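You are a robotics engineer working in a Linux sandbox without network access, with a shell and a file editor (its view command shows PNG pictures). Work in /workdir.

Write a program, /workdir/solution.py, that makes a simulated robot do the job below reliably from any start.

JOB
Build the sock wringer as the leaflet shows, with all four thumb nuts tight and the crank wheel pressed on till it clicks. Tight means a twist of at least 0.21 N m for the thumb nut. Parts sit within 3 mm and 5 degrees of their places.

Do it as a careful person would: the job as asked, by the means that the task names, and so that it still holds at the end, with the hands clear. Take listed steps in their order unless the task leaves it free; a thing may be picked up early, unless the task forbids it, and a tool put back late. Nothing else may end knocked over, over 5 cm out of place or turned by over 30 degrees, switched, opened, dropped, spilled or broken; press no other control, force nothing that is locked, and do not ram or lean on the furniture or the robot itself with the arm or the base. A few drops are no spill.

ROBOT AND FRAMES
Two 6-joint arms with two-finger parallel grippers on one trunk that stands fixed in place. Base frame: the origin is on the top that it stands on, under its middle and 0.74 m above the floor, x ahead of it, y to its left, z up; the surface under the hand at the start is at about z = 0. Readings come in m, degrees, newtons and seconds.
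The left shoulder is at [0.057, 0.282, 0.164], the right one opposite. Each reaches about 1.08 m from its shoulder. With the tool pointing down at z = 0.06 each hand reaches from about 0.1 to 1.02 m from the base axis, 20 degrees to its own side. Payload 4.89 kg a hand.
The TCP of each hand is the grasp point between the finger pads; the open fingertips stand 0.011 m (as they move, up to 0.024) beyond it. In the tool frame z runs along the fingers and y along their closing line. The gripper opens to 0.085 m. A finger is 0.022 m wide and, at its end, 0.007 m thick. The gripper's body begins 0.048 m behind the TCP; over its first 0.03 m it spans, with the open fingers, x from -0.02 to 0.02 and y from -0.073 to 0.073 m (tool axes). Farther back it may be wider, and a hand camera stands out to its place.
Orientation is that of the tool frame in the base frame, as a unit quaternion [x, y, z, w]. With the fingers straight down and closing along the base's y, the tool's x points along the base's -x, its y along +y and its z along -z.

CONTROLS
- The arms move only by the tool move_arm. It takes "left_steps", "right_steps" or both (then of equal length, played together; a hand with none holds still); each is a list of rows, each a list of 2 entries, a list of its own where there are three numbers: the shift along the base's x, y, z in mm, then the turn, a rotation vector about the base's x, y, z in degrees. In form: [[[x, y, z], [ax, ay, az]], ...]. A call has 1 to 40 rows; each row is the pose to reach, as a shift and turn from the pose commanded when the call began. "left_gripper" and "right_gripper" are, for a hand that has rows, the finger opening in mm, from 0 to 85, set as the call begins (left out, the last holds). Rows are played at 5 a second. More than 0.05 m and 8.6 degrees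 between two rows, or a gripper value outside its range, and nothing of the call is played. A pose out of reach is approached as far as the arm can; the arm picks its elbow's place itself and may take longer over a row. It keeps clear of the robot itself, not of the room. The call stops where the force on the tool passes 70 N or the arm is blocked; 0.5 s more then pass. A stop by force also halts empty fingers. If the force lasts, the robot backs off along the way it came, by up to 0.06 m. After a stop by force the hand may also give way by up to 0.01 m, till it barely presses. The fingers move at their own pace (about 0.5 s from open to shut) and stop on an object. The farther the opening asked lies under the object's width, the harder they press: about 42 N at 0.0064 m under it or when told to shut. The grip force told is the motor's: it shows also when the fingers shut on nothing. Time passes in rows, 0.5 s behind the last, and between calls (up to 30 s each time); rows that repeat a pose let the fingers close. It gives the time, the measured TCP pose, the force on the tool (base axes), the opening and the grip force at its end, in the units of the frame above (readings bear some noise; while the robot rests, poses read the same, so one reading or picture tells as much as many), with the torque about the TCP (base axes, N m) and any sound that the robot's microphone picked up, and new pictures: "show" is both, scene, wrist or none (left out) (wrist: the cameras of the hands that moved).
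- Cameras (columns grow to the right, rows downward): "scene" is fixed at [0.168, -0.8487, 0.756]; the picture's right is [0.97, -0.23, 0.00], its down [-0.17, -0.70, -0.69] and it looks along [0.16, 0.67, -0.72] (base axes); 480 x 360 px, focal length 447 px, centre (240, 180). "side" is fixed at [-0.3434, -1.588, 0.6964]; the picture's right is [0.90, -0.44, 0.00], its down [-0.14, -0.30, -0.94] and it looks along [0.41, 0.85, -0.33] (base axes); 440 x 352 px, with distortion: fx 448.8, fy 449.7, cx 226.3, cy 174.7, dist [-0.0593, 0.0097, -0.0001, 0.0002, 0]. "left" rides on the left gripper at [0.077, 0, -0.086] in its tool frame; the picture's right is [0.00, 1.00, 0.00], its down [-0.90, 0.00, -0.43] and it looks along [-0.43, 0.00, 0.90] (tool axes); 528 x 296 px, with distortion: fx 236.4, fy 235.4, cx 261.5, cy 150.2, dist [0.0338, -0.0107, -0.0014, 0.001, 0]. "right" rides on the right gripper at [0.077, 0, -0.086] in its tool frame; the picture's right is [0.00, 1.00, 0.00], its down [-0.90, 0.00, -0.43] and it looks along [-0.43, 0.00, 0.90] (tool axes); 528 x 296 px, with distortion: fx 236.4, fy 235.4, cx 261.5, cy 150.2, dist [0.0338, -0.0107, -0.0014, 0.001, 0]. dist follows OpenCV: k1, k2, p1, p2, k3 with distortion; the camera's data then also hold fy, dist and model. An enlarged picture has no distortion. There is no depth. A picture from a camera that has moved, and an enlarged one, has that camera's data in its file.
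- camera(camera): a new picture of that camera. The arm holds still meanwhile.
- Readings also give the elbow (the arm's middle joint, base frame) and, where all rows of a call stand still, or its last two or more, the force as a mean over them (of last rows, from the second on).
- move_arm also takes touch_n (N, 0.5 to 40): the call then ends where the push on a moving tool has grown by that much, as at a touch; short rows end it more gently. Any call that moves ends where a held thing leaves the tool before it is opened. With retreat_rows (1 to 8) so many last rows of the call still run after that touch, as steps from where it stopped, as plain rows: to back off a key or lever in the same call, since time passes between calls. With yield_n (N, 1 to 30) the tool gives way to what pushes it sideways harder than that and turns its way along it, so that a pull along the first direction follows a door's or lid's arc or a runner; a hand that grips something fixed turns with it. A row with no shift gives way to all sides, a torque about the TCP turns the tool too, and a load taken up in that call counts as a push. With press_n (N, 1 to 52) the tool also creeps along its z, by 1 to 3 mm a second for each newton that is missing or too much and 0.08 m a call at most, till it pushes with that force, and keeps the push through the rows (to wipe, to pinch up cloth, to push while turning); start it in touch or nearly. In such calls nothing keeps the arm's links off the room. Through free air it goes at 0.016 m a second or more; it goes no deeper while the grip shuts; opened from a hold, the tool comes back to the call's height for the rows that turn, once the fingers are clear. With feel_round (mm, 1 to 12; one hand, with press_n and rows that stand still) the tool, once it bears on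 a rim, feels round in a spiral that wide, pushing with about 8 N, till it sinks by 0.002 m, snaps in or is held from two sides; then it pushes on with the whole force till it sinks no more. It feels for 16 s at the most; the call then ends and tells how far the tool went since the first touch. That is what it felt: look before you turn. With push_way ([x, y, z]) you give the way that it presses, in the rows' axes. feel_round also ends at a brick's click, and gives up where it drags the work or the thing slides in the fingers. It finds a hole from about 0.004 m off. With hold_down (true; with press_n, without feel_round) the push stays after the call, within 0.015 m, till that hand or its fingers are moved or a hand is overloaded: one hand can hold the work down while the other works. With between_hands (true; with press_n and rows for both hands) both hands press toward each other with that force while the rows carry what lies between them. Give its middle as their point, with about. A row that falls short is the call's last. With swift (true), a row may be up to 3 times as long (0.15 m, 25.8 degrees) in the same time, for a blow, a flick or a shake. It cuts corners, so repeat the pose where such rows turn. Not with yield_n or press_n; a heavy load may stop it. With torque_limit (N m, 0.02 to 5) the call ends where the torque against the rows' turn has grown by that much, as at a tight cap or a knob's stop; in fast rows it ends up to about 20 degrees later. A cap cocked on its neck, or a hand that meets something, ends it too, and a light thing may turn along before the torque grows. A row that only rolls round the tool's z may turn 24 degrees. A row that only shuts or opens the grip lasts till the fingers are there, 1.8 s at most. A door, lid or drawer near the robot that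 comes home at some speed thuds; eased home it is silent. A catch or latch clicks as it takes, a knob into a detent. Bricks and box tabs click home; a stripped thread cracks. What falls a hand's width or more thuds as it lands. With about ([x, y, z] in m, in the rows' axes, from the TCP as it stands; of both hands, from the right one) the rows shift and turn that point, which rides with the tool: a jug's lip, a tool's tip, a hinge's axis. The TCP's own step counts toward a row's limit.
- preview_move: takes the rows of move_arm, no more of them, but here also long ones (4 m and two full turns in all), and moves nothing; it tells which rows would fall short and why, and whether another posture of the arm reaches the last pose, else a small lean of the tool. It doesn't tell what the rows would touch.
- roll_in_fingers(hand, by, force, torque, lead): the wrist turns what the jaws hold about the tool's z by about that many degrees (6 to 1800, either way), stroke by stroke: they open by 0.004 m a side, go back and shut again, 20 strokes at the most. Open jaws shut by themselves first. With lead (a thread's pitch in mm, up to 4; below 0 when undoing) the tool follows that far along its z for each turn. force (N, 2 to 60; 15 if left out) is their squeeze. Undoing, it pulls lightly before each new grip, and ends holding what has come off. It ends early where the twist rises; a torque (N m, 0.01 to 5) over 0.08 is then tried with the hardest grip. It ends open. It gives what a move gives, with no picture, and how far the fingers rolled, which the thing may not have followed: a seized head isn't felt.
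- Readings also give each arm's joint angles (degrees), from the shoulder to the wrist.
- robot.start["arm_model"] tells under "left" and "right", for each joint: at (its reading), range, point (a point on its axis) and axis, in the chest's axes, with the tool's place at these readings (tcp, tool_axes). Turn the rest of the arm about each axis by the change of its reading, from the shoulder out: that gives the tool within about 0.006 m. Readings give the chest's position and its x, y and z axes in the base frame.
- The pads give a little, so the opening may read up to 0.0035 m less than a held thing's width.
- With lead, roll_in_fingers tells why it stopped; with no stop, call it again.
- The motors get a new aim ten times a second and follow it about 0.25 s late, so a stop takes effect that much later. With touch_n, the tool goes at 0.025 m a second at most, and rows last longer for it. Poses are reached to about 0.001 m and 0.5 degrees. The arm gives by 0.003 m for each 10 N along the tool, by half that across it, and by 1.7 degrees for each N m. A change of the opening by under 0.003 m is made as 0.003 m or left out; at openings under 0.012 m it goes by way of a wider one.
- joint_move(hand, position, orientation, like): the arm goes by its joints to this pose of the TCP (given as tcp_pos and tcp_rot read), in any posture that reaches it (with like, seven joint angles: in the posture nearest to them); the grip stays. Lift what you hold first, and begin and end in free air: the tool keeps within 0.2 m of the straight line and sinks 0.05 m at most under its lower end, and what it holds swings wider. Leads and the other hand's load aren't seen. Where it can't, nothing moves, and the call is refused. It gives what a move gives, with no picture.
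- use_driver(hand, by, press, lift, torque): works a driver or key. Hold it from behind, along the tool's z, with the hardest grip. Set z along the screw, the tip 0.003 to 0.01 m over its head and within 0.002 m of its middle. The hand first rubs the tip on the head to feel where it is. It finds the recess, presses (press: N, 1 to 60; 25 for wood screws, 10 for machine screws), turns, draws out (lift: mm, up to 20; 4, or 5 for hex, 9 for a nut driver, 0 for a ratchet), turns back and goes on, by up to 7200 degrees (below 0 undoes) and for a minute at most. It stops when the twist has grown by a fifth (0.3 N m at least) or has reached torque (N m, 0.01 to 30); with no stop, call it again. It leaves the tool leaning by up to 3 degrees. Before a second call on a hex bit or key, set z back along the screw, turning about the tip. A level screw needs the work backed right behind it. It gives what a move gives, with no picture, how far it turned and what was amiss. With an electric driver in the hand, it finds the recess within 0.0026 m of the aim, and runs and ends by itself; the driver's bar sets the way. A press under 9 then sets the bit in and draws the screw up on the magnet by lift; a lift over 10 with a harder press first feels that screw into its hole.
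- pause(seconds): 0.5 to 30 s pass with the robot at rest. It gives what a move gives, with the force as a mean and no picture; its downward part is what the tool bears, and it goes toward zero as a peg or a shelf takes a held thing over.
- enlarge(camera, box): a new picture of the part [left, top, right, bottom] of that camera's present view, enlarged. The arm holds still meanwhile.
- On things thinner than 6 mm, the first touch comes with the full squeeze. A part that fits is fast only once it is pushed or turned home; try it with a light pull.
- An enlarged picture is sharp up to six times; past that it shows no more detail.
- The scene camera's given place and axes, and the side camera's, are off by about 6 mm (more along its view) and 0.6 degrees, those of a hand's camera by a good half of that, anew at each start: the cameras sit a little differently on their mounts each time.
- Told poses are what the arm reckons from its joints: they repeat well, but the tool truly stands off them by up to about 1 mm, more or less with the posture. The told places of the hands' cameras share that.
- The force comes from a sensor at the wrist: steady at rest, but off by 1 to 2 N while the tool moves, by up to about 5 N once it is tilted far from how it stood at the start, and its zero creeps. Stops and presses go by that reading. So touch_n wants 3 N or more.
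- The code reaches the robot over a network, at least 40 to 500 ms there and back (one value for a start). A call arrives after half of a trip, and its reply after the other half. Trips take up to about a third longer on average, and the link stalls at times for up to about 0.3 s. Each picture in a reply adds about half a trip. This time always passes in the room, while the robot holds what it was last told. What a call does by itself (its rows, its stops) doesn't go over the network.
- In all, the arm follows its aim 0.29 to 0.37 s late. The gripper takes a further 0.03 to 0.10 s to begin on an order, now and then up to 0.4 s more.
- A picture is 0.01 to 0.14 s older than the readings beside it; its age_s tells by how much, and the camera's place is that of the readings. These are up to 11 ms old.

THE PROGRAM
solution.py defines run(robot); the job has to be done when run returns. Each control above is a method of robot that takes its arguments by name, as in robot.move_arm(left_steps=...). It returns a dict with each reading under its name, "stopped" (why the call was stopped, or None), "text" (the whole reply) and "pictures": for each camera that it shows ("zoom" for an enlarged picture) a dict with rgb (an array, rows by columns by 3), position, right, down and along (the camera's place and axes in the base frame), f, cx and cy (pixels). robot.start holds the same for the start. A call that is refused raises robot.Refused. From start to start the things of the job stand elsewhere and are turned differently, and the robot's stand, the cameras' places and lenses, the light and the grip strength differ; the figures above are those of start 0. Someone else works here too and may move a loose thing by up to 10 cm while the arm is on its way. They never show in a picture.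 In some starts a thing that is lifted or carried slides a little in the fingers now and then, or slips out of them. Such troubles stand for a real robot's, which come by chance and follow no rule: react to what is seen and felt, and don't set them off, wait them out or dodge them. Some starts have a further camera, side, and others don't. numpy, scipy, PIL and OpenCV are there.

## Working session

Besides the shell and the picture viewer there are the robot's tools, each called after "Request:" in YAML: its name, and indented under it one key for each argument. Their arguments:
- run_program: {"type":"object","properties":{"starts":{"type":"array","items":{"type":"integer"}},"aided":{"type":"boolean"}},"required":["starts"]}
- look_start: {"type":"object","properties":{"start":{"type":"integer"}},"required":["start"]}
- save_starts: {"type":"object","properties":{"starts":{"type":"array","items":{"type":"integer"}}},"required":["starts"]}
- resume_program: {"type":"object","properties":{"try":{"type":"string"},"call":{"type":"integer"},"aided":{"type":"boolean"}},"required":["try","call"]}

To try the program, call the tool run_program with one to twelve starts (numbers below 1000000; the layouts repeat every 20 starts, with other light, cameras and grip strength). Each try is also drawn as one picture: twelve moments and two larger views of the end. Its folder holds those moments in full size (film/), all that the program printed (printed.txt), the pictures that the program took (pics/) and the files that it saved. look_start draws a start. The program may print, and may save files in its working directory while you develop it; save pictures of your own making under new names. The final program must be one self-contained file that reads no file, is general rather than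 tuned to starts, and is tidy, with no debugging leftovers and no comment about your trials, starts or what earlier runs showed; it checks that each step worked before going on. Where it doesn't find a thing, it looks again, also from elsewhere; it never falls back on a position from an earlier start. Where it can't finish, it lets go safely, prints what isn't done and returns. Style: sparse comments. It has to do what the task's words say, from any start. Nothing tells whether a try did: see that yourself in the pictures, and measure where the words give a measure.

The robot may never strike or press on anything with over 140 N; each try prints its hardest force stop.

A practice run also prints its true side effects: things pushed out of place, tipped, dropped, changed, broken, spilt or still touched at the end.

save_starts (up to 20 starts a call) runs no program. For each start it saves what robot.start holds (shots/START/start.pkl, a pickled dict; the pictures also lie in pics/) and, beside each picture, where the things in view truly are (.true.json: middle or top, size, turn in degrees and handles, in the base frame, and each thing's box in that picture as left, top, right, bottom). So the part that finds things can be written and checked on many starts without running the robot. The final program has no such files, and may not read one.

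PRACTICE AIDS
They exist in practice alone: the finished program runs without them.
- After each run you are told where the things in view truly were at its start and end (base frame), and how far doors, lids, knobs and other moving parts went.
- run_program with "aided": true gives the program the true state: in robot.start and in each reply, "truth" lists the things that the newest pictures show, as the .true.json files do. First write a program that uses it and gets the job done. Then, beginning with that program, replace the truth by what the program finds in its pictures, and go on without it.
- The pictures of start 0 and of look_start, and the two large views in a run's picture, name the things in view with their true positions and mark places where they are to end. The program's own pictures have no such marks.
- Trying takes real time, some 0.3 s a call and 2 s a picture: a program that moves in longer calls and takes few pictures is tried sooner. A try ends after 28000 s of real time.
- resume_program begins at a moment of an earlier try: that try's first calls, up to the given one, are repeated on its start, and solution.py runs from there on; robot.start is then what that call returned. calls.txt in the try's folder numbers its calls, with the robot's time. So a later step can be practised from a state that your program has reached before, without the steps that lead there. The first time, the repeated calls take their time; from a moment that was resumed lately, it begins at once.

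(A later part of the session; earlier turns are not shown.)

```bash
cd /workdir; cat dev/lg.sh; W=230 dev/lg.sh 029_start38 | grep -v "detect\|fit check_hold\|fit sight" | tail -70
```

```text
#!/bin/bash
# lg.sh RUN [pattern] : the log without tracebacks
grep -v '^ *File\|^    [a-z~^ ]*[~^]\|^    [a-z]\|^$' /workdir/runs/$1*/log.txt | sed 's/ypr//g; s/  */ /g; s/\[ /[/g; s/ \]/]/g' | cut -c1-${W:-220}
 715 895.1 fit find_base stack [106] sup 0.17 n537 d[0.89 0.69 -0.] r[-0. 0. 0.26]
 715 895.1 fit find_base stack [106] sup 0.15 n538 d[0.52 0.72 0.] r[-0. 0. 0.16]
 715 895.1 fit find_base stack [106] sup 0.17 n537 d[0.89 0.69 -0.] r[-0. 0. 0.26]
 715 895.1 fit find_base stack [106] sup 0.29 n517 d[-3.09 -3.14 -0.] r[0. 0. -0.25]
 723 899.6 == checkpoint 723
 723 899.6 advance spring ..
 723 899.6 choose -> .. 0.6s
 723 899.6 !! advance Failure no way to take the spring was found
 723 899.6 recover .
 731 904.1 fit find_base stack [108] sup 0.58 n514 d[-0.04 -0. -0.] r[0. 0. -0.]
 731 904.1 fit find_base stack [108] sup 0.34 n514 d[-1.88 0.61 -0.] r[-0. -0. 0.46]
 731 904.1 fit find_base stack [108] sup 0.17 n537 d[0.99 0.66 -0.] r[-0. 0. 0.22]
 731 904.1 fit find_base stack [108] sup 0.15 n538 d[3.63 2.19 0.] r[-0. 0. 0.74]
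 731 904.1 fit find_base stack [108] sup 0.30 n517 d[-3.07 -3.18 -0.] r[0. 0. -0.25]
 731 904.1 fit find_base stack [108] sup 0.17 n537 d[0.99 0.66 -0.] r[-0. 0. 0.22]
 739 908.5 == checkpoint 739
 739 908.5 advance spring ..
 739 908.5 choose -> .. 0.6s
 739 908.5 !! advance Failure no way to take the spring was found
 739 908.5 recover .
 747 912.9 fit find_base stack [110] sup 0.57 n514 d[0.01 0. -0.] r[0. 0. 0.01]
 747 912.9 fit find_base stack [110] sup 0.37 n514 d[-2.36 0.59 -0.] r[-0. -0. 0.11]
 747 912.9 fit find_base stack [110] sup 0.17 n537 d[1.05 0.56 -0.] r[-0. 0. 0.1]
 747 912.9 fit find_base stack [110] sup 0.16 n538 d[3.37 2.27 0.] r[-0. 0. 0.86]
 747 912.9 fit find_base stack [110] sup 0.17 n537 d[1.05 0.56 -0.] r[-0. 0. 0.1]
 747 912.9 fit find_base stack [110] sup 0.30 n517 d[-3.13 -3.12 -0.] r[0. 0. -0.22]
 755 917.3 == checkpoint 755
 755 917.3 advance spring ..
 755 917.3 choose -> .. 0.6s
 755 917.3 !! advance Failure no way to take the spring was found
 755 917.3 recover .
 763 921.7 fit find_base stack [112] sup 0.57 n514 d[0.01 -0. -0.] r[0. 0. -0.01]
 763 921.7 fit find_base stack [112] sup 0.35 n517 d[-3.33 0.89 -0.] r[-0. 0. -0.92]
 763 921.7 fit find_base stack [112] sup 0.16 n537 d[1.04 0.75 -0.] r[-0. 0. 0.16]
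 763 921.7 fit find_base stack [112] sup 0.15 n538 d[1.43 0.77 -0.] r[-0. 0. -0.38]
 763 921.7 fit find_base stack [112] sup 0.16 n537 d[1.04 0.75 -0.] r[-0. 0. 0.16]
 763 921.7 fit find_base stack [112] sup 0.29 n517 d[-3.11 -3.09 -0.] r[0. 0. -0.23]
 771 926.1 == checkpoint 771
 771 926.1 advance spring ..
 771 926.1 choose -> .. 0.6s
 771 926.1 !! advance Failure no way to take the spring was found
 771 926.1 recover .
 779 930.6 fit find_base stack [114] sup 0.57 n514 d[0.01 0. -0.] r[0. 0. 0.01]
 779 930.6 fit find_base stack [114] sup 0.34 n517 d[-3.33 0.88 -0.] r[-0. 0. -0.93]
 779 930.6 fit find_base stack [114] sup 0.17 n538 d[1.15 0.66 -0.] r[-0. 0. 0.12]
 779 930.6 fit find_base stack [114] sup 0.15 n538 d[3.36 2.29 0.] r[-0. -0. 0.93]
 779 930.6 fit find_base stack [114] sup 0.17 n538 d[1.15 0.66 -0.] r[-0. 0. 0.12]
 787 934.9 == checkpoint 787
 787 934.9 advance spring ..
 787 934.9 choose -> .. 0.6s
 787 934.9 !! advance Failure no way to take the spring was found
 787 934.9 recover .
 795 939.5 fit find_base stack [116] sup 0.58 n514 d[-0.01 0. -0.] r[0. 0. -0.]
 795 939.5 fit find_base stack [116] sup 0.35 n517 d[-3.42 0.88 -0.] r[-0. 0. -0.97]
 795 939.5 fit find_base stack [116] sup 0.17 n538 d[1.13 0.58 -0.] r[-0. 0. 0.12]
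 795 939.5 fit find_base stack [116] sup 0.16 n538 d[4.31 1.16 0.] r[-0. 0. 0.44]
 795 939.5 fit find_base stack [116] sup 0.17 n538 d[1.13 0.58 -0.] r[-0. 0. 0.12]
 795 939.5 fit find_base stack [116] sup 0.29 n517 d[-3.13 -3.11 0.] r[0. 0. -0.23]
 803 943.9 == checkpoint 803
 803 943.9 advance spring ..
 803 943.9 choose -> .. 0.6s
 803 943.9 !! advance Failure no way to take the spring was found
 803 943.9 recover .
 811 948.4 fit find_base stack [118] sup 0.58 n514 d[-0.06 -0. -0.] r[0. 0. 0.]
 811 948.4 fit find_base stack [118] sup 0.35 n514 d[-2.1 0.59 -0.] r[-0. -0. 0.32]
 811 948.4 fit find_base stack [118] sup 0.17 n537 d[1.13 0.79 -0.] r[-0. 0. 0.14]
 811 948.4 fit find_base stack [118] sup 0.15 n538 d[3.5 2.28 0.] r[-0. -0. 0.84]
 811 948.4 fit find_base stack [118] sup 0.17 n537 d[1.13 0.79 -0.] r[-0. 0. 0.14]
 819 952.8 == checkpoint 819
 820 957.6 == checkpoint 820
```

```bash
cd /workdir && cat > dev/ev.sh <<'E'
#!/bin/bash
# ev.sh RUN [from] [to] : main events only
W=${W:-200} /workdir/dev/lg.sh $1 | awk -v a=${2:-0} -v b=${3:-99999} '$1>=a && $1<=b' | grep -v "fit find_base\|fit check_hold\|== checkpoint\|inspect -> True\| approach \| take \|text: the .* tool went\| verify [lr]\|pads d\|other p"
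E
chmod +x dev/ev.sh; dev/ev.sh 029_start38 0 600 | grep -v "> move_arm.*gripper\|detect" | cut -c1-190 | head -150
```

```text
 48 38.9 search [nut] ..
 57 79.4 refine update drive roller [8] Fit(0.86/0.92 n111 [289.1 -421.7 25.5] [90.4 88.4 180.]) d[-0.86 0.99 -0.36] r[1.62 0. 0.53]
 57 79.4 refine update crank [8] Fit(0.24/0.95 n65 [80.8 31.8 18.5] [169.2 -3.6 -3.6]) d[0.47 -0.57 0.75] r[17.12 -8. 156.44]
 57 79.4 refine update nut [8] Fit(0.74/0.30 n85 [54.6 209.2 8.7] [0. 1.1 0.1]) d[-0.75 1.08 1.23] r[0.05 1.1 0.02]
 57 79.4 refine update spring [8] Fit(0.75/0.87 n71 [290.5 292.8 10.7] [75. 31.6 -0.6]) d[-0.4 1.37 -0.18] r[-1.08 -0.28 -0.28]
 57 79.4 refine update spring [8] Fit(0.87/0.50 n56 [303.6 176.4 15.8] [0. 0.3 0.3]) d[-0.7 1.14 -0.19] r[0.29 0.35 0.05]
 57 79.4 advance tray ..
 57 79.4 choose -> [tray[477.5 -383.2 13.] [-90.2 0. 0.], Move(right w56 o68 rel68 drop0 cost0.77 final lean0 at [344.7 -132.8 21.] [-86.5 -0. 0.])] 0.1s
 65 99.8 refine inspect tray [9, 10] Fit(0.87/0.93 n180 [477.1 -384.2 14.3] [-90. 0. -4.9]) d[-0.45 -0.95 1.3] r[0.06 4.88 0.18]
 65 99.8 choose -> [tray[477. -384.1 13.] [-90.1 0. -0.], Move(right w56 o68 rel68 drop0 cost0.77 final lean0 at [344.7 -132.8 21.] [-86.5 -0. 0.])] 0.1s
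 69 107.1 > move_arm right 12 {'touch_n': 7} p [477.4 -383.9 32.2] F [0.1, -0.3, -0.9] M [0.03, 0.02, 0.01] o 0.0683 0.0 | 
 71 111.1 put Move(right w56 o68 rel68 drop0 cost0.77 final lean0 at [344.7 -132.8 21.] [-86.5 -0. 0.])
 75 116.3 hold d[-0.91 0.37 1.93] r[-0.02 -1.03 0.21]
 82 117.8 fit sight_base stack [12] sup 0.45 n36 d[0.3 -0.52 0.] r[0. 0. 0.1]
 82 117.8 fit sight_base stack [12] sup 0.46 n35 d[4.65 0.41 0.] r[0. -0. -2.14]
 84 127.7 > move_arm right 32 {'touch_n': 10} p [345.7 -133.3 51.6] F [-0.2, 0.0, -0.5] M [-0.01, 0.0, 0.0] o 0.0562 18.7 | 
 87 128.8 hold d[0.74 -0.71 -1.76] r[0.02 1.25 -0.3]
 89 130.4 fit sight_base stack [14] sup 0.79 n109 d[-0.69 -0.11 0.02] r[0. 0. 0.1]
 91 134.5 > move_arm right 7 {'touch_n': 4} p [344.7 -133.4 40.1] F [0.1, -0.6, 1.4] M [0.03, 0.08, -0.02] o 0.0562 18.5 | row 7 (right): TOUCH
 96 139.6 fit sight_base stack [15] sup 0.83 n185 d[-0.4 0.22 -0.03] r[0.01 0. 0.03]
 96 139.6 refine verify tray [15] Fit(0.98/0.25 n76 [344.3 -133.3 20.8] [-86.2 0.1 0.1]) d[0.29 -0.14 -0.12] r[0.07 -0.09 0.08]
 96 139.6 advance block ..
 96 139.6 choose -> [block[445.2 236.2 26.5] [0.1 0. 0.], Move(left w18 o30 rel30 drop0 cost0.42 final lean0 at [338.7 -53.4 34.5] [3.8 0. 0.])] 0.3s
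 105 152.8 refine inspect block [16, 17] Fit(0.88/0.94 n264 [445.4 236. 26.2] [0.1 0. -0.]) d[0.27 -0.25 -0.31] r[-0.01 0.01 -0.01]
 105 152.8 choose -> [block[445.4 236. 26.5] [0.1 -0. 0.], Move(left w18 o30 rel30 drop0 cost0.42 final lean0 at [338.7 -53.4 34.5] [3.8 0. 0.])] 0.1s
 109 160.0 > move_arm left 12 {'touch_n': 7} p [445.5 236. 56.3] F [-0.8, -0.1, -0.2] M [0.0, -0.12, 0.0] o 0.0304 0.1 | 
 111 163.9 put Move(left w18 o30 rel30 drop0 cost0.42 final lean0 at [338.7 -53.4 34.5] [3.8 0. 0.])
 116 168.6 hold d[0.13 -0.15 -0.06] r[-0.01 -0.05 -0.02]
 121 170.3 fit sight_base stack [19] sup 0.79 n285 d[0.42 -1.03 -0.11] r[0.01 0.01 0.08]
 123 181.5 > move_arm left 40 {'touch_n': 5} p [339.4 -54.5 79.6] F [0.1, 0.1, -0.4] M [-0.04, 0.01, -0.01] o 0.0179 33.9 | 
 124 183.6 > move_arm left 6 {'touch_n': 5} p [339.5 -54.7 64.3] F [0.1, -0.5, 0.2] M [0.05, -0.02, 0.0] o 0.0179 34.4 | row 6 (left): TOUCH
 129 188.8 refine verify block [20] Fit(0.93/0.93 n96 [339.2 -54.7 35.2] [3.9 0. 0.1]) d[0.17 -0.29 0.77] r[0.13 0.01 0.05]
 129 188.8 advance block ..
 129 188.8 choose -> [block[462.1 182.4 26.5] [-17. 0. 0.], Move(left w18 o30 rel30 drop0 cost0.45 final lean0 at [349.7 -214. 34.4] [3.8 0. 0.])] 0.2s
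 137 196.3 refine inspect block [21, 22] Fit(0.90/0.83 n265 [462.4 181.9 26.2] [-17.1 -0. 0.1]) d[0.29 -0.52 -0.26] r[0.12 -0.08 -0.1]
 137 196.3 choose -> [block[462.3 181.9 26.5] [-17.1 0. 0.], Move(left w18 o30 rel30 drop0 cost0.45 final lean0 at [349.7 -214. 34.4] [3.8 0. 0.])] 0.1s
 141 203.5 > move_arm left 12 {'touch_n': 7} p [462.5 182.2 56.5] F [0.1, -0.6, -0.1] M [0.08, 0.03, 0.01] o 0.03 0.0 | 
 143 207.3 put Move(left w18 o30 rel30 drop0 cost0.45 final lean0 at [349.7 -214. 34.4] [3.8 0. 0.])
 149 215.3 hold d[0.15 0.34 -0.04] r[0.02 0.02 -0.07]
 154 217.0 fit sight_base stack [24] sup 0.82 n356 d[0.41 -0.19 -0.13] r[-0.01 -0.01 0.05]
 156 222.3 > move_arm left 40 {'touch_n': 5} p [350.6 -214.4 173.3] F [0.2, -0.4, 0.4] M [0.04, -0.01, 0.01] o 0.0179 35.6 | row 12 (left): TOUCH
 157 232.5 > move_arm left 3 {'press_n': 7, 'push_way': [-0.0, -0.0, -1.0], 'feel_round': 2} p [349.9 -214. 93.4] F [0.0, 0.0, -0.7] M [-0.01, 0.0, 0.0] o 0.0179 35.9 | 
 158 235.7 > move_arm left 11 {'touch_n': 5} p [350.1 -214.2 64.8] F [-0.1, -0.3, 0.3] M [0.04, 0.01, 0.0] o 0.0179 35.6 | row 11 (left): TOUCH
 163 240.8 refine verify block [25] Fit(0.90/0.94 n103 [349.9 -214.2 35.1] [4. 0.2 0.1]) d[-0.31 0.07 0.76] r[0.08 0.23 0.11]
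 163 240.8 advance lower roller ..
 163 240.8 choose -> [lower roller[222.2 -422.5 25.9] [-90.1 90. -0.], Move(right w36 o48 rel48 drop0 cost2.50 final lean4 at [344.8 -134.4 45.9] [3.9 75. 90.])] 2.1s
 172 257.4 refine inspect lower roller [26, 27] Fit(0.87/0.76 n205 [223.2 -424.4 26.6] [174.7 80.5 -95.]) d[1.06 -1.93 0.72] r[0.87 9.5 -0.17]
 172 257.4 choose -> [lower roller[223. -424.6 25.9] [89.9 90. 180.], Move(right w36 o48 rel48 drop0 cost2.42 final lean4 at [344.8 -134.4 45.9] [3.9 75. 90.])] 1.9s
 176 266.5 > move_arm right 12 {'touch_n': 7} p [228.6 -424.7 42.4] F [0.9, -0.6, -0.5] M [0.04, 0.13, -0.04] o 0.048 0.1 | 
 178 271.1 put Move(right w36 o48 rel48 drop0 cost2.42 final lean4 at [344.8 -134.4 45.9] [3.9 75. 90.])
 182 276.4 hold d[-0.22 0.18 -0.88] r[-0.01 -0.06 -0.16]
 189 278.0 fit sight_base stack [29] sup 0.76 n145 d[-0.64 0.17 -0.05] r[-0. 0. -0.09]
 192 288.0 > move_arm right 24 {'touch_n': 10} p [345.1 -134.5 90.3] F [-0.2, -0.1, -1.9] M [-0.01, -0.01, 0.01] o 0.0355 49.8 | 
 195 289.1 hold d[0.18 -0.28 -0.] r[0. -0. 0.06]
 200 290.7 fit sight_base stack [31] sup 0.80 n184 d[-0.06 0.04 0.03] r[0. 0. -0.06]
 202 297.0 > move_arm right 16 {'touch_n': 4} p [344.9 -134.3 63.4] F [0.3, -1.0, -2.7] M [0.13, 0.01, -0.01] o 0.0355 49.7 | row 16 (right): TOUCH
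 207 302.1 fit sight_base stack [32] sup 0.75 n361 d[0.04 0.13 -0.08] r[0. 0. 0.03]
 207 302.1 advance block ..
 207 302.1 choose -> [block[445.1 128.4 26.5] [0.1 0. 0.], Move(left w18 o30 rel30 drop0 cost0.21 final lean0 at [338.9 -54.3 71.4] [3.8 0. 0.])] 0.1s
 216 314.6 refine inspect block [33, 34] Fit(0.92/0.93 n302 [445.1 128.1 27.] [-0. -0. 0.]) d[0.04 -0.3 0.53] r[0.01 -0.04 -0.07]
 216 314.6 choose -> [block[445.2 128. 26.5] [-0. -0. 0.], Move(left w18 o30 rel30 drop0 cost0.21 final lean0 at [338.9 -54.3 71.4] [3.8 0. 0.])] 0.0s
 220 321.8 > move_arm left 12 {'touch_n': 7} p [445.7 128.4 49.6] F [-0.6, -0.1, 0.2] M [0.02, -0.1, 0.01] o 0.03 0.1 | 
 222 325.6 put Move(left w18 o30 rel30 drop0 cost0.21 final lean0 at [338.9 -54.3 71.4] [3.8 0. 0.])
 226 329.9 hold d[0.1 0.29 0.05] r[-0.05 -0.08 0.08]
 231 331.5 fit sight_base stack [36] sup 0.75 n376 d[0.1 -0.49 -0.07] r[0. 0.01 0.03]
 233 336.7 > move_arm left 34 {'touch_n': 5} p [340.2 -54.2 165.8] F [0.1, -0.3, -0.5] M [0.04, 0.0, 0.0] o 0.0179 36.3 | row 11 (left): TOUCH
 234 345.9 > move_arm left 3 {'press_n': 7, 'push_way': [-0.0, -0.0, -1.0], 'feel_round': 2} p [338.6 -55. 94.3] F [0.1, -0.6, 1.1] M [0.02, -0.04, 0.01] o 0.0179 36.8 | row 3 (left): it san
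 235 347.2 > move_arm left 1 {'touch_n': 5} p [338.6 -54.9 94.3] F [-0.1, -0.3, 0.8] M [0.01, -0.03, 0.01] o 0.0179 35.8 | row 1 (left): TOUCH
 240 352.3 refine verify block [37] Fit(0.88/0.90 n107 [338.3 -55.2 72.5] [3.3 0.5 -0.]) d[-0.61 -0.43 1.08] r[-0.06 0.48 -0.53]
 240 352.3 advance block ..
 240 352.3 choose -> [block[429.2 54.8 26.5] [34.5 0. 0.], Move(left w18 o30 rel30 drop0 cost0.40 final lean0 at [349.5 -214.4 71.4] [3.8 0. 0.])] 0.0s
 248 359.7 refine inspect block [38, 39] Fit(0.91/0.73 n271 [429.1 54.1 26.3] [34.9 -0.1 -0.1]) d[-0.08 -0.68 -0.18] r[0.03 -0.16 0.46]
 248 359.7 choose -> [block[429. 54.1 26.5] [34.9 -0. -0.], Move(left w18 o30 rel30 drop0 cost0.40 final lean0 at [349.5 -214.4 71.4] [3.8 0. 0.])] 0.1s
 252 366.9 > move_arm left 12 {'touch_n': 7} p [429.6 54.1 49.4] F [0.0, 0.3, -0.1] M [-0.03, -0.02, 0.0] o 0.0304 0.1 | 
 254 370.8 put Move(left w18 o30 rel30 drop0 cost0.40 final lean0 at [349.5 -214.4 71.4] [3.8 0. 0.])
 258 375.7 hold d[-0.17 -0.28 -0.17] r[-0.02 -0.08 -0.18]
 263 377.3 fit sight_base stack [41] sup 0.75 n397 d[0.06 0.14 -0.06] r[0. -0. -0.1]
 265 387.5 > move_arm left 34 {'touch_n': 5} p [349.6 -214.5 94.3] F [-0.3, -0.4, 0.7] M [0.05, -0.07, 0.01] o 0.0179 35.6 | row 34 (left): TOUCH
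 270 392.6 refine verify block [42] Fit(0.90/0.94 n111 [349.1 -214.5 71.8] [3.9 0.3 0.1]) d[-0.35 -0.23 0.36] r[0.1 0.31 0.22]
 270 392.6 advance drive roller ..
 270 392.6 crank_effort -> 2.2744341665013827 0.6s
 270 392.6 crank_effort -> 2.2113410087349106 0.6s
 270 392.6 choose -> [drive roller[290. -422.6 25.9] [89.9 90. 180.], Move(right w36 o48 rel48 drop0 cost0.96 final lean0 at [344.3 -134.4 82.9] [-176.3 82.5 90.])] 1.0s
 279 408.3 refine inspect drive roller [43, 44] Fit(0.80/0.99 n243 [290.9 -424.4 26.] [3.9 88.1 93.9]) d[0.87 -1.76 0.09] r[0.13 -1.92 0.06]
 279 408.3 choose -> [drive roller[290.9 -424.5 25.9] [-90. 90. 0.], Move(right w36 o48 rel48 drop0 cost0.95 final lean0 at [344.3 -134.4 82.9] [-176.3 82.5 90.])] 1.0s
 283 416.5 > move_arm right 12 {'touch_n': 7} p [292.7 -425.4 39.8] F [-0.2, 0.2, -0.6] M [-0.06, -0.05, 0.01] o 0.048 0.1 | 
 285 420.3 put Move(right w36 o48 rel48 drop0 cost0.95 final lean0 at [344.3 -134.4 82.9] [-176.3 82.5 90.])
 290 431.1 hold d[0.08 -0. -0.06] r[0. 0.17 -0.02]
 297 432.6 fit sight_base stack [46] sup 0.84 n147 d[-0.47 1.46 -0.09] r[-0.01 -0. 0.02]
 300 440.9 > move_arm right 15 {'touch_n': 10} p [344.5 -132. 125.5] F [0.3, -0.6, -1.8] M [0.08, 0.05, 0.02] o 0.0355 49.8 | 
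 303 442.0 hold d[-0.1 0.08 -0.01] r[0. 0.09 -0.02]
 308 443.5 fit sight_base stack [48] sup 0.81 n162 d[0.06 -0.24 -0.07] r[0. -0. -0.01]
 310 450.0 > move_arm right 16 {'touch_n': 4} p [344.3 -131.9 97.1] F [-0.1, -0.2, -2.9] M [0.02, -0.01, 0.0] o 0.0355 50.0 | row 16 (right): TOUCH
 315 455.1 fit sight_base stack [49] sup 0.83 n320 d[0.06 -0.15 -0.09] r[-0. 0. -0.07]
 315 455.1 refine verify drive roller [49] Fit(0.64/0.99 n143 [343.9 -133.5 88.8] [-144.8 81.3 122.4]) d[-0. -0.13 5.91] r[-4.65 -0.39 -0.51]
 315 455.1 advance drive roller ..
 315 455.1 crank_effort -> 2.511265021578712 0.5s
 315 455.1 crank_effort -> 2.297439331282575 0.7s
 315 455.1 choose -> [drive roller[343.9 -133.5 88.8] [-86.9 85.3 180.], Move(right w36 o48 rel48 drop0 cost0.46 final lean0 at [343.9 -133.4 82.9] [93.6 90. 0.])] 0.2s
 323 463.3 refine inspect drive roller [50, 51] Fit(0.78/0.98 n239 [344.1 -131.9 83.4] [-16.2 89. -109.9]) d[0.13 1.58 -5.45] r[4.37 -0.67 0.65]
 323 463.3 choose -> [drive roller[344.1 -131.9 83.4] [-86.3 89.7 -180.], Move(right w36 o48 rel48 drop0 cost0.41 final lean0 at [343.9 -133.4 82.9] [93.6 90. 0.])] 0.2s
 328 472.3 > move_arm right 12 {'touch_n': 7} p [343.9 -131.5 96.] F [-0.3, -0.3, 0.0] M [0.03, -0.04, 0.0] o 0.0476 0.1 | 
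 330 481.3 > move_arm right 29 {'touch_n': 12} p [343.6 -132.2 182.] F [-0.4, -0.2, -3.2] M [0.02, -0.06, -0.01] o 0.0355 50.5 | 
 330 481.3 put Move(right w36 o48 rel48 drop0 cost0.41 final lean0 at [343.9 -133.4 82.9] [93.6 90. 0.])
 334 484.0 hold d[-0.2 0.28 0.02] r[0. 0.03 -0.03]
 341 485.6 fit sight_base stack [53] sup 0.85 n146 d[-0.29 0.06 -0.11] r[-0. -0. 0.03]
 343 492.1 > move_arm right 15 {'touch_n': 10} p [343.7 -133.2 123.9] F [0.1, -0.6, -2.9] M [0.09, 0.03, 0.0] o 0.0355 49.8 | 
 346 493.2 hold d[0.19 0.17 0.06] r[-0. -0.29 0.03]
 351 494.8 fit sight_base stack [55] sup 0.84 n163 d[0.12 -0.1 -0.08] r[0. -0. 0.09]
 353 501.1 > move_arm right 16 {'touch_n': 4} p [343.3 -133. 96.5] F [0.3, -0.3, -1.6] M [0.03, 0.04, 0.01] o 0.0355 50.1 | row 16 (right): TOUCH
 358 506.2 fit sight_base stack [56] sup 0.76 n320 d[-0.02 0.2 -0.09] r[-0. -0. -0.09]
 358 506.2 refine verify drive roller [56] Fit(0.77/0.99 n137 [343.5 -133.3 83.7] [-90.8 89.2 175.7]) d[-0.23 -0.13 0.79] r[-0.85 0.01 -0.21]
 358 506.2 advance plate ..
 358 506.2 choose -> [plate[345.1 95.5 13.] [-90.1 0. 0.], Move(left w80 o85 rel85 drop0 cost0.75 final lean0 at [338.6 -53.4 94.9] [-176.3 0. 0.])] 0.6s
 365 520.5 refine inspect plate [57, 58] Fit(0.93/0.95 n199 [345.5 94.9 12.1] [-90.1 -0.3 0.3]) d[0.39 -0.65 -0.92] r[-0.27 -0.26 0.02]
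 365 520.5 choose -> [plate[345.2 95.1 13.] [-90. 0. 0.], Move(left w80 o85 rel85 drop0 cost0.75 final lean0 at [338.6 -53.4 94.9] [-176.3 0. 0.])] 0.3s
 369 527.8 > move_arm left 12 {'touch_n': 7} p [345.3 95.1 24.5] F [-0.1, -0.4, -0.2] M [0.05, -0.03, 0.01] o 0.0846 0.0 | 
 371 532.4 put Move(left w80 o85 rel85 drop0 cost0.75 final lean0 at [338.6 -53.4 94.9] [-176.3 0. 0.])
 375 538.9 hold d[-0.36 -0.1 -0.15] r[0.02 0.06 -0.02]
 380 540.5 fit sight_base stack [60] sup 0.57 n345 d[0.38 -1.45 0.15] r[0. 0. 0.03]
 380 540.5 fit sight_base stack [60] sup 0.62 n340 d[0.54 -1.88 -0.] r[0. 0. -0.06]
 383 549.9 > move_arm left 22 {'touch_n': 5} p [339. -55. 106.5] F [-0.4, -0.1, 0.4] M [0.03, -0.12, 0.0] o 0.08 49.6 | row 22 (left): TOUCH
 387 555.0 refine verify plate [61] Fit(0.95/0.99 n77 [339.5 -56. 93.8] [-176.2 0.4 -0.2]) d[0.54 -1.18 -1.38] r[0.19 -0.34 0.06]
 387 555.0 advance plate ..
 387 555.0 choose -> [plate[345.2 215.3 13.] [-90. -0. 0.], Move(left w80 o85 rel85 drop0 cost0.76 final lean0 at [349.3 -214.5 95.1] [-176.3 0. 0.])] 0.2s
 393 563.6 refine inspect plate [62, 63] Fit(0.83/0.95 n254 [345.1 214.9 12.9] [-90.1 -0.2 -1.2]) d[-0.17 -0.35 -0.07] r[-0.18 1.23 -0.03]
 393 563.6 choose -> [plate[345.1 214.9 13.] [-90. -0. -0.], Move(left w80 o85 rel85 drop0 cost0.76 final lean0 at [349.3 -214.5 95.1] [-176.3 0. 0.])] 0.2s
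 397 570.8 > move_arm left 12 {'touch_n': 7} p [345.6 214.4 24.9] F [0.0, -0.4, 0.5] M [0.06, -0.01, 0.0] o 0.085 0.0 | 
 399 575.5 put Move(left w80 o85 rel85 drop0 cost0.76 final lean0 at [349.3 -214.5 95.1] [-176.3 0. 0.])
 403 582.0 hold d[-0.42 0.04 -0.06] r[-0.03 0.19 -0.12]
 408 583.6 fit sight_base stack [65] sup 0.76 n206 d[0.19 -0.5 -0.01] r[0. -0. -0.09]
 410 591.4 > move_arm left 22 {'touch_n': 5} p [349.1 -215.5 106.3] F [-0.2, -0.4, 0.2] M [0.07, -0.06, 0.01] o 0.08 49.2 | row 22 (left): TOUCH
 414 596.5 refine verify plate [66] Fit(0.89/0.99 n78 [349.7 -215.5 94.3] [-175.8 0.2 -0.6]) d[0.32 -0.47 -0.67] r[0.65 -0.14 0.58]
 414 596.5 advance spring ..
 414 596.5 choose -> [spring[304.3 175.2 16.] [-0. -0. 0.], Move(left w18 o30 rel30 drop0 cost0.19 final lean0 at [310.3 -57.1 108.] [-11.4 0. 0.])] 4.7s
 422 609.1 refine inspect spring [67, 68] Fit(0.91/0.89 n116 [304.4 174.6 16.1] [-4.6 -0.2 -0.4]) d[0.05 -0.66 0.11] r[-0.41 -0.2 -4.58]
 422 609.1 choose -> [spring[304.4 174.6 16.] [0. 0. -0.], Move(left w18 o30 rel30 drop0 cost0.19 final lean0 at [310.3 -57.1 108.] [-11.4 0. 0.])] 0.4s
 426 616.7 > move_arm left 12 {'touch_n': 7} p [304.8 174.1 35.7] F [0.0, 0.0, 0.4] M [0.0, -0.02, 0.0] o 0.0296 0.0 | 
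 428 621.2 put Move(left w18 o30 rel30 drop0 cost0.19 final lean0 at [310.3 -57.1 108.] [-11.4 0. 0.])
 433 625.5 hold d[-0.04 0.15 -0.18] r[0.01 0.16 -0.]
 438 627.2 fit sight_base stack [70] sup 0.76 n343 d[-0.05 0.22 -0.02] r[-0. -0. 0.02]
 441 636.0 > move_arm left 19 {'touch_n': 5} p [310.9 -57.5 127.5] F [-0.1, 0.1, 0.5] M [0.0, -0.02, 0.0] o 0.0175 43.5 | row 19 (left): TOUCH
 447 641.1 refine verify spring [71] Fit(0.92/0.88 n38 [310.9 -57.6 106.2] [2. 0. 0.4]) d[0.66 -0.7 -1.77] r[0.35 0.02 1.96]
 447 641.1 advance spring ..
 447 641.1 choose -> [spring[310.3 213.2 16.] [0. -0. -0.], Move(left w18 o30 rel30 drop0 cost0.20 final lean0 at [378.3 -212.9 108.] [-41.4 0. 0.])] 3.1s
 455 651.9 refine inspect spring [72, 73] Fit(0.87/0.67 n113 [310.5 212.8 15.5] [3.4 0.2 0.4]) d[0.18 -0.44 -0.5] r[0.4 0.24 3.42]
 455 651.9 choose -> [spring[310.5 212.8 16.] [0. 0. 0.], Move(left w18 o30 rel30 drop0 cost0.20 final lean0 at [378.3 -212.9 108.] [-41.4 0. 0.])] 0.3s
 459 659.4 > move_arm left 12 {'touch_n': 7} p [310.3 213.3 35.5] F [-0.2, 0.2, 0.4] M [-0.03, -0.04, 0.01] o 0.0304 0.0 | 
 461 663.9 put Move(left w18 o30 rel30 drop0 cost0.20 final lean0 at [378.3 -212.9 108.] [-41.4 0. 0.])
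 465 669.5 hold d[-0.18 0.11 -0.11] r[-0.05 -0.01 -0.05]
```

```bash
cd /workdir && dev/ev.sh 029_start38 466 600 | grep -v "> move_arm.*gripper\|detect" | cut -c1-190 | head -50; echo; dev/ev.sh 029_start38 0 57 | grep detect | cut -c1-330
```

```text
 470 671.0 fit sight_base stack [75] sup 0.77 n208 d[0.37 -0.03 -0.02] r[0. -0. -0.03]
 473 677.2 > move_arm left 19 {'touch_n': 5} p [379.3 -212.2 162.3] F [-0.6, -0.5, 0.9] M [-0.01, -0.08, -0.02] o 0.0144 27.3 | row 8 (left): TOUCH
 474 682.3 > move_arm left 3 {'press_n': 7, 'push_way': [-0.0, -0.0, -1.0], 'feel_round': 4} p [378.9 -212.4 127.] F [-0.4, 0.3, 1.4] M [0.02, -0.06, 0.01] o 0.0175 50.6 | row 3 (left): it s
 475 683.6 > move_arm left 1 {'touch_n': 5} p [379.1 -212.4 127.] F [-0.2, -0.2, 0.8] M [0.04, -0.04, 0.02] o 0.0175 50.7 | row 1 (left): TOUCH
 481 688.8 refine verify spring [76] Fit(0.93/1.00 n36 [379.9 -214.1 104.7] [-0. 0.2 -0.]) d[1.3 -1.1 -3.3] r[-0.03 0.16 -0.02]
 481 688.8 advance spring ..
 481 688.8 choose -> [spring[290.9 291.4 10.9] [75.6 30.6 0.], Move(left w18 o30 rel30 drop0 cost1.44 final lean15 at [368.5 -53.3 108.] [-41.4 0. 0.])] 2.1s
 487 700.8 refine inspect spring [77, 78] Fit(0.92/0.78 n136 [290.1 291.1 11.1] [84.4 30.5 4.5]) d[-0.87 -0.37 0.17] r[0.84 3.75 6.5]
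 487 700.8 choose -> [spring[290.1 291.1 11.1] [75.6 30.8 0.], Move(left w18 o30 rel30 drop0 cost1.44 final lean15 at [368.5 -53.3 108.] [-41.4 0. 0.])] 2.4s
 492 711.9 > move_arm left 12 {'touch_n': 7} p [291.6 298.1 33.6] F [0.3, 0.3, -1.0] M [-0.1, 0.05, -0.02] o 0.0304 0.1 | 
 494 715.7 put Move(left w18 o30 rel30 drop0 cost1.44 final lean15 at [368.5 -53.3 108.] [-41.4 0. 0.])
 498 722.7 hold d[-0.44 0.29 -0.09] r[0.01 0.32 -0.]
 505 724.2 fit sight_base stack [80] sup 0.71 n399 d[0.04 -0. -0.] r[-0. -0. 0.09]
 508 733.3 > move_arm left 18 {'touch_n': 5} p [363.5 -49.4 131.1] F [0.9, -0.3, 0.4] M [0.02, 0.06, -0.01] o 0.0164 39.9 | row 18 (left): TOUCH
 514 738.4 refine verify spring [81] Fit(0.93/0.95 n39 [369. -54.1 107.2] [-2.7 0. 0.3]) d[0.56 -0.84 -0.77] r[0.28 0.01 -2.71]
 514 738.4 advance spring ..
 514 738.4 choose -> .. 0.6s
 514 738.4 recover .
 531 753.5 advance spring ..
 531 753.5 choose -> .. 0.6s
 531 753.5 recover .
 547 781.5 advance spring ..
 547 781.5 choose -> .. 0.6s
 547 781.5 recover .
 563 810.2 advance spring ..
 563 810.2 choose -> .. 0.6s
 563 810.2 recover .
 579 819.1 advance spring ..
 579 819.1 choose -> .. 0.6s
 579 819.1 recover .
 595 828.0 advance spring ..
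 595 828.0 choose -> .. 0.6s
 595 828.0 recover .

 48 38.9 detect leaflet [3] 0.2s [Fit(0.57/0.59 n138 [599.6 -135.3 129.1] [-0.3 30. 0.])]
 48 38.9 detect base [4, 5, 6, 7] 2.3s [Fit(0.54/0.79 n1202 [344.7 -132.8 -0.] [-86.5 -0. 0.])]
 48 38.9 detect parts board [4, 5, 6, 7] 1.8s [Fit(0.55/0.72 n235 [345.1 155.4 4.] [-0. -0. 0.])]
 48 38.9 detect roller board [4, 5, 6, 7] 1.7s [Fit(0.50/0.51 n202 [347.4 -432.7 4.] [0.1 0. 0.])]
 48 38.9 detect drive roller [4, 5, 6, 7] 1.0s [Fit(0.62/0.98 n263 [289.9 -423.2 24.7] [11.3 89.6 101.3])]
 48 38.9 detect lower roller [4, 5, 6, 7] 1.4s [Fit(0.88/0.71 n132 [222.2 -422.4 26.] [0.5 87.5 90.6])]
 48 38.9 detect bridge [4, 5, 6, 7] 2.0s [Fit(0.64/0.95 n459 [378.4 -423.1 11.8] [-90.1 0.1 -0.])]
 48 38.9 detect tray [4, 5, 6, 7] 4.0s [Fit(0.84/0.75 n137 [478.5 -383.8 7.9] [-91.1 -3.2 -4.4])]
 48 38.9 detect block [4, 5, 6, 7] 8.5s [Fit(0.89/0.85 n254 [461.9 182.5 28.1] [-17.1 0.3 0.2]), Fit(0.85/0.84 n272 [445. 236.3 28.4] [0.1 0.2 0.7]), Fit(0.86/0.78 n334 [445. 128.6 28.] [0. 0.2 0.1]),
 48 38.9 detect crank [4, 5, 6, 7] 36.3s [Fit(0.32/0.95 n105 [80.4 32.3 17.7] [12.1 8.6 2.2])]
 48 38.9 detect nut [4, 5, 6, 7] 2.1s [Fit(0.84/1.00 n72 [55.4 208.1 7.] [1.9 -1.5 -0.8]), Fit(0.77/0.93 n166 [223.3 65.9 17.5] [-2.8 0.1 1.]), Fit(0.70/0.82 n147 [223.8 245.3 17.7] [1.2 -2.8 2.3]), F
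 48 38.9 detect spring [4, 5, 6, 7] 1.2s [Fit(0.71/0.76 n202 [290.9 291.4 10.9] [79.2 30.6 1.8]), Fit(0.62/0.76 n205 [369.6 293.6 10.7] [12. 83.2 99.8]), Fit(0.76/0.39 n206 [310.4 213.3 18.2] [2.9 0.2
 48 38.9 detect plate [4, 5, 6, 7] 13.4s [Fit(0.81/0.92 n294 [345.4 215.3 12.5] [-90. 0.1 1.8]), Fit(0.82/0.78 n291 [345.3 95.3 12.3] [-90.1 -0. 2.])]
 57 79.4 detect crank [8] 10.5s [Fit(0.25/0.95 n109 [78.7 30.9 21.2] [168.7 36. 2.1])]
 57 79.4 detect nut [8] 0.3s [Fit(0.80/0.84 n86 [142. 284.4 7.7] [0. -0.5 -2.1])]
```

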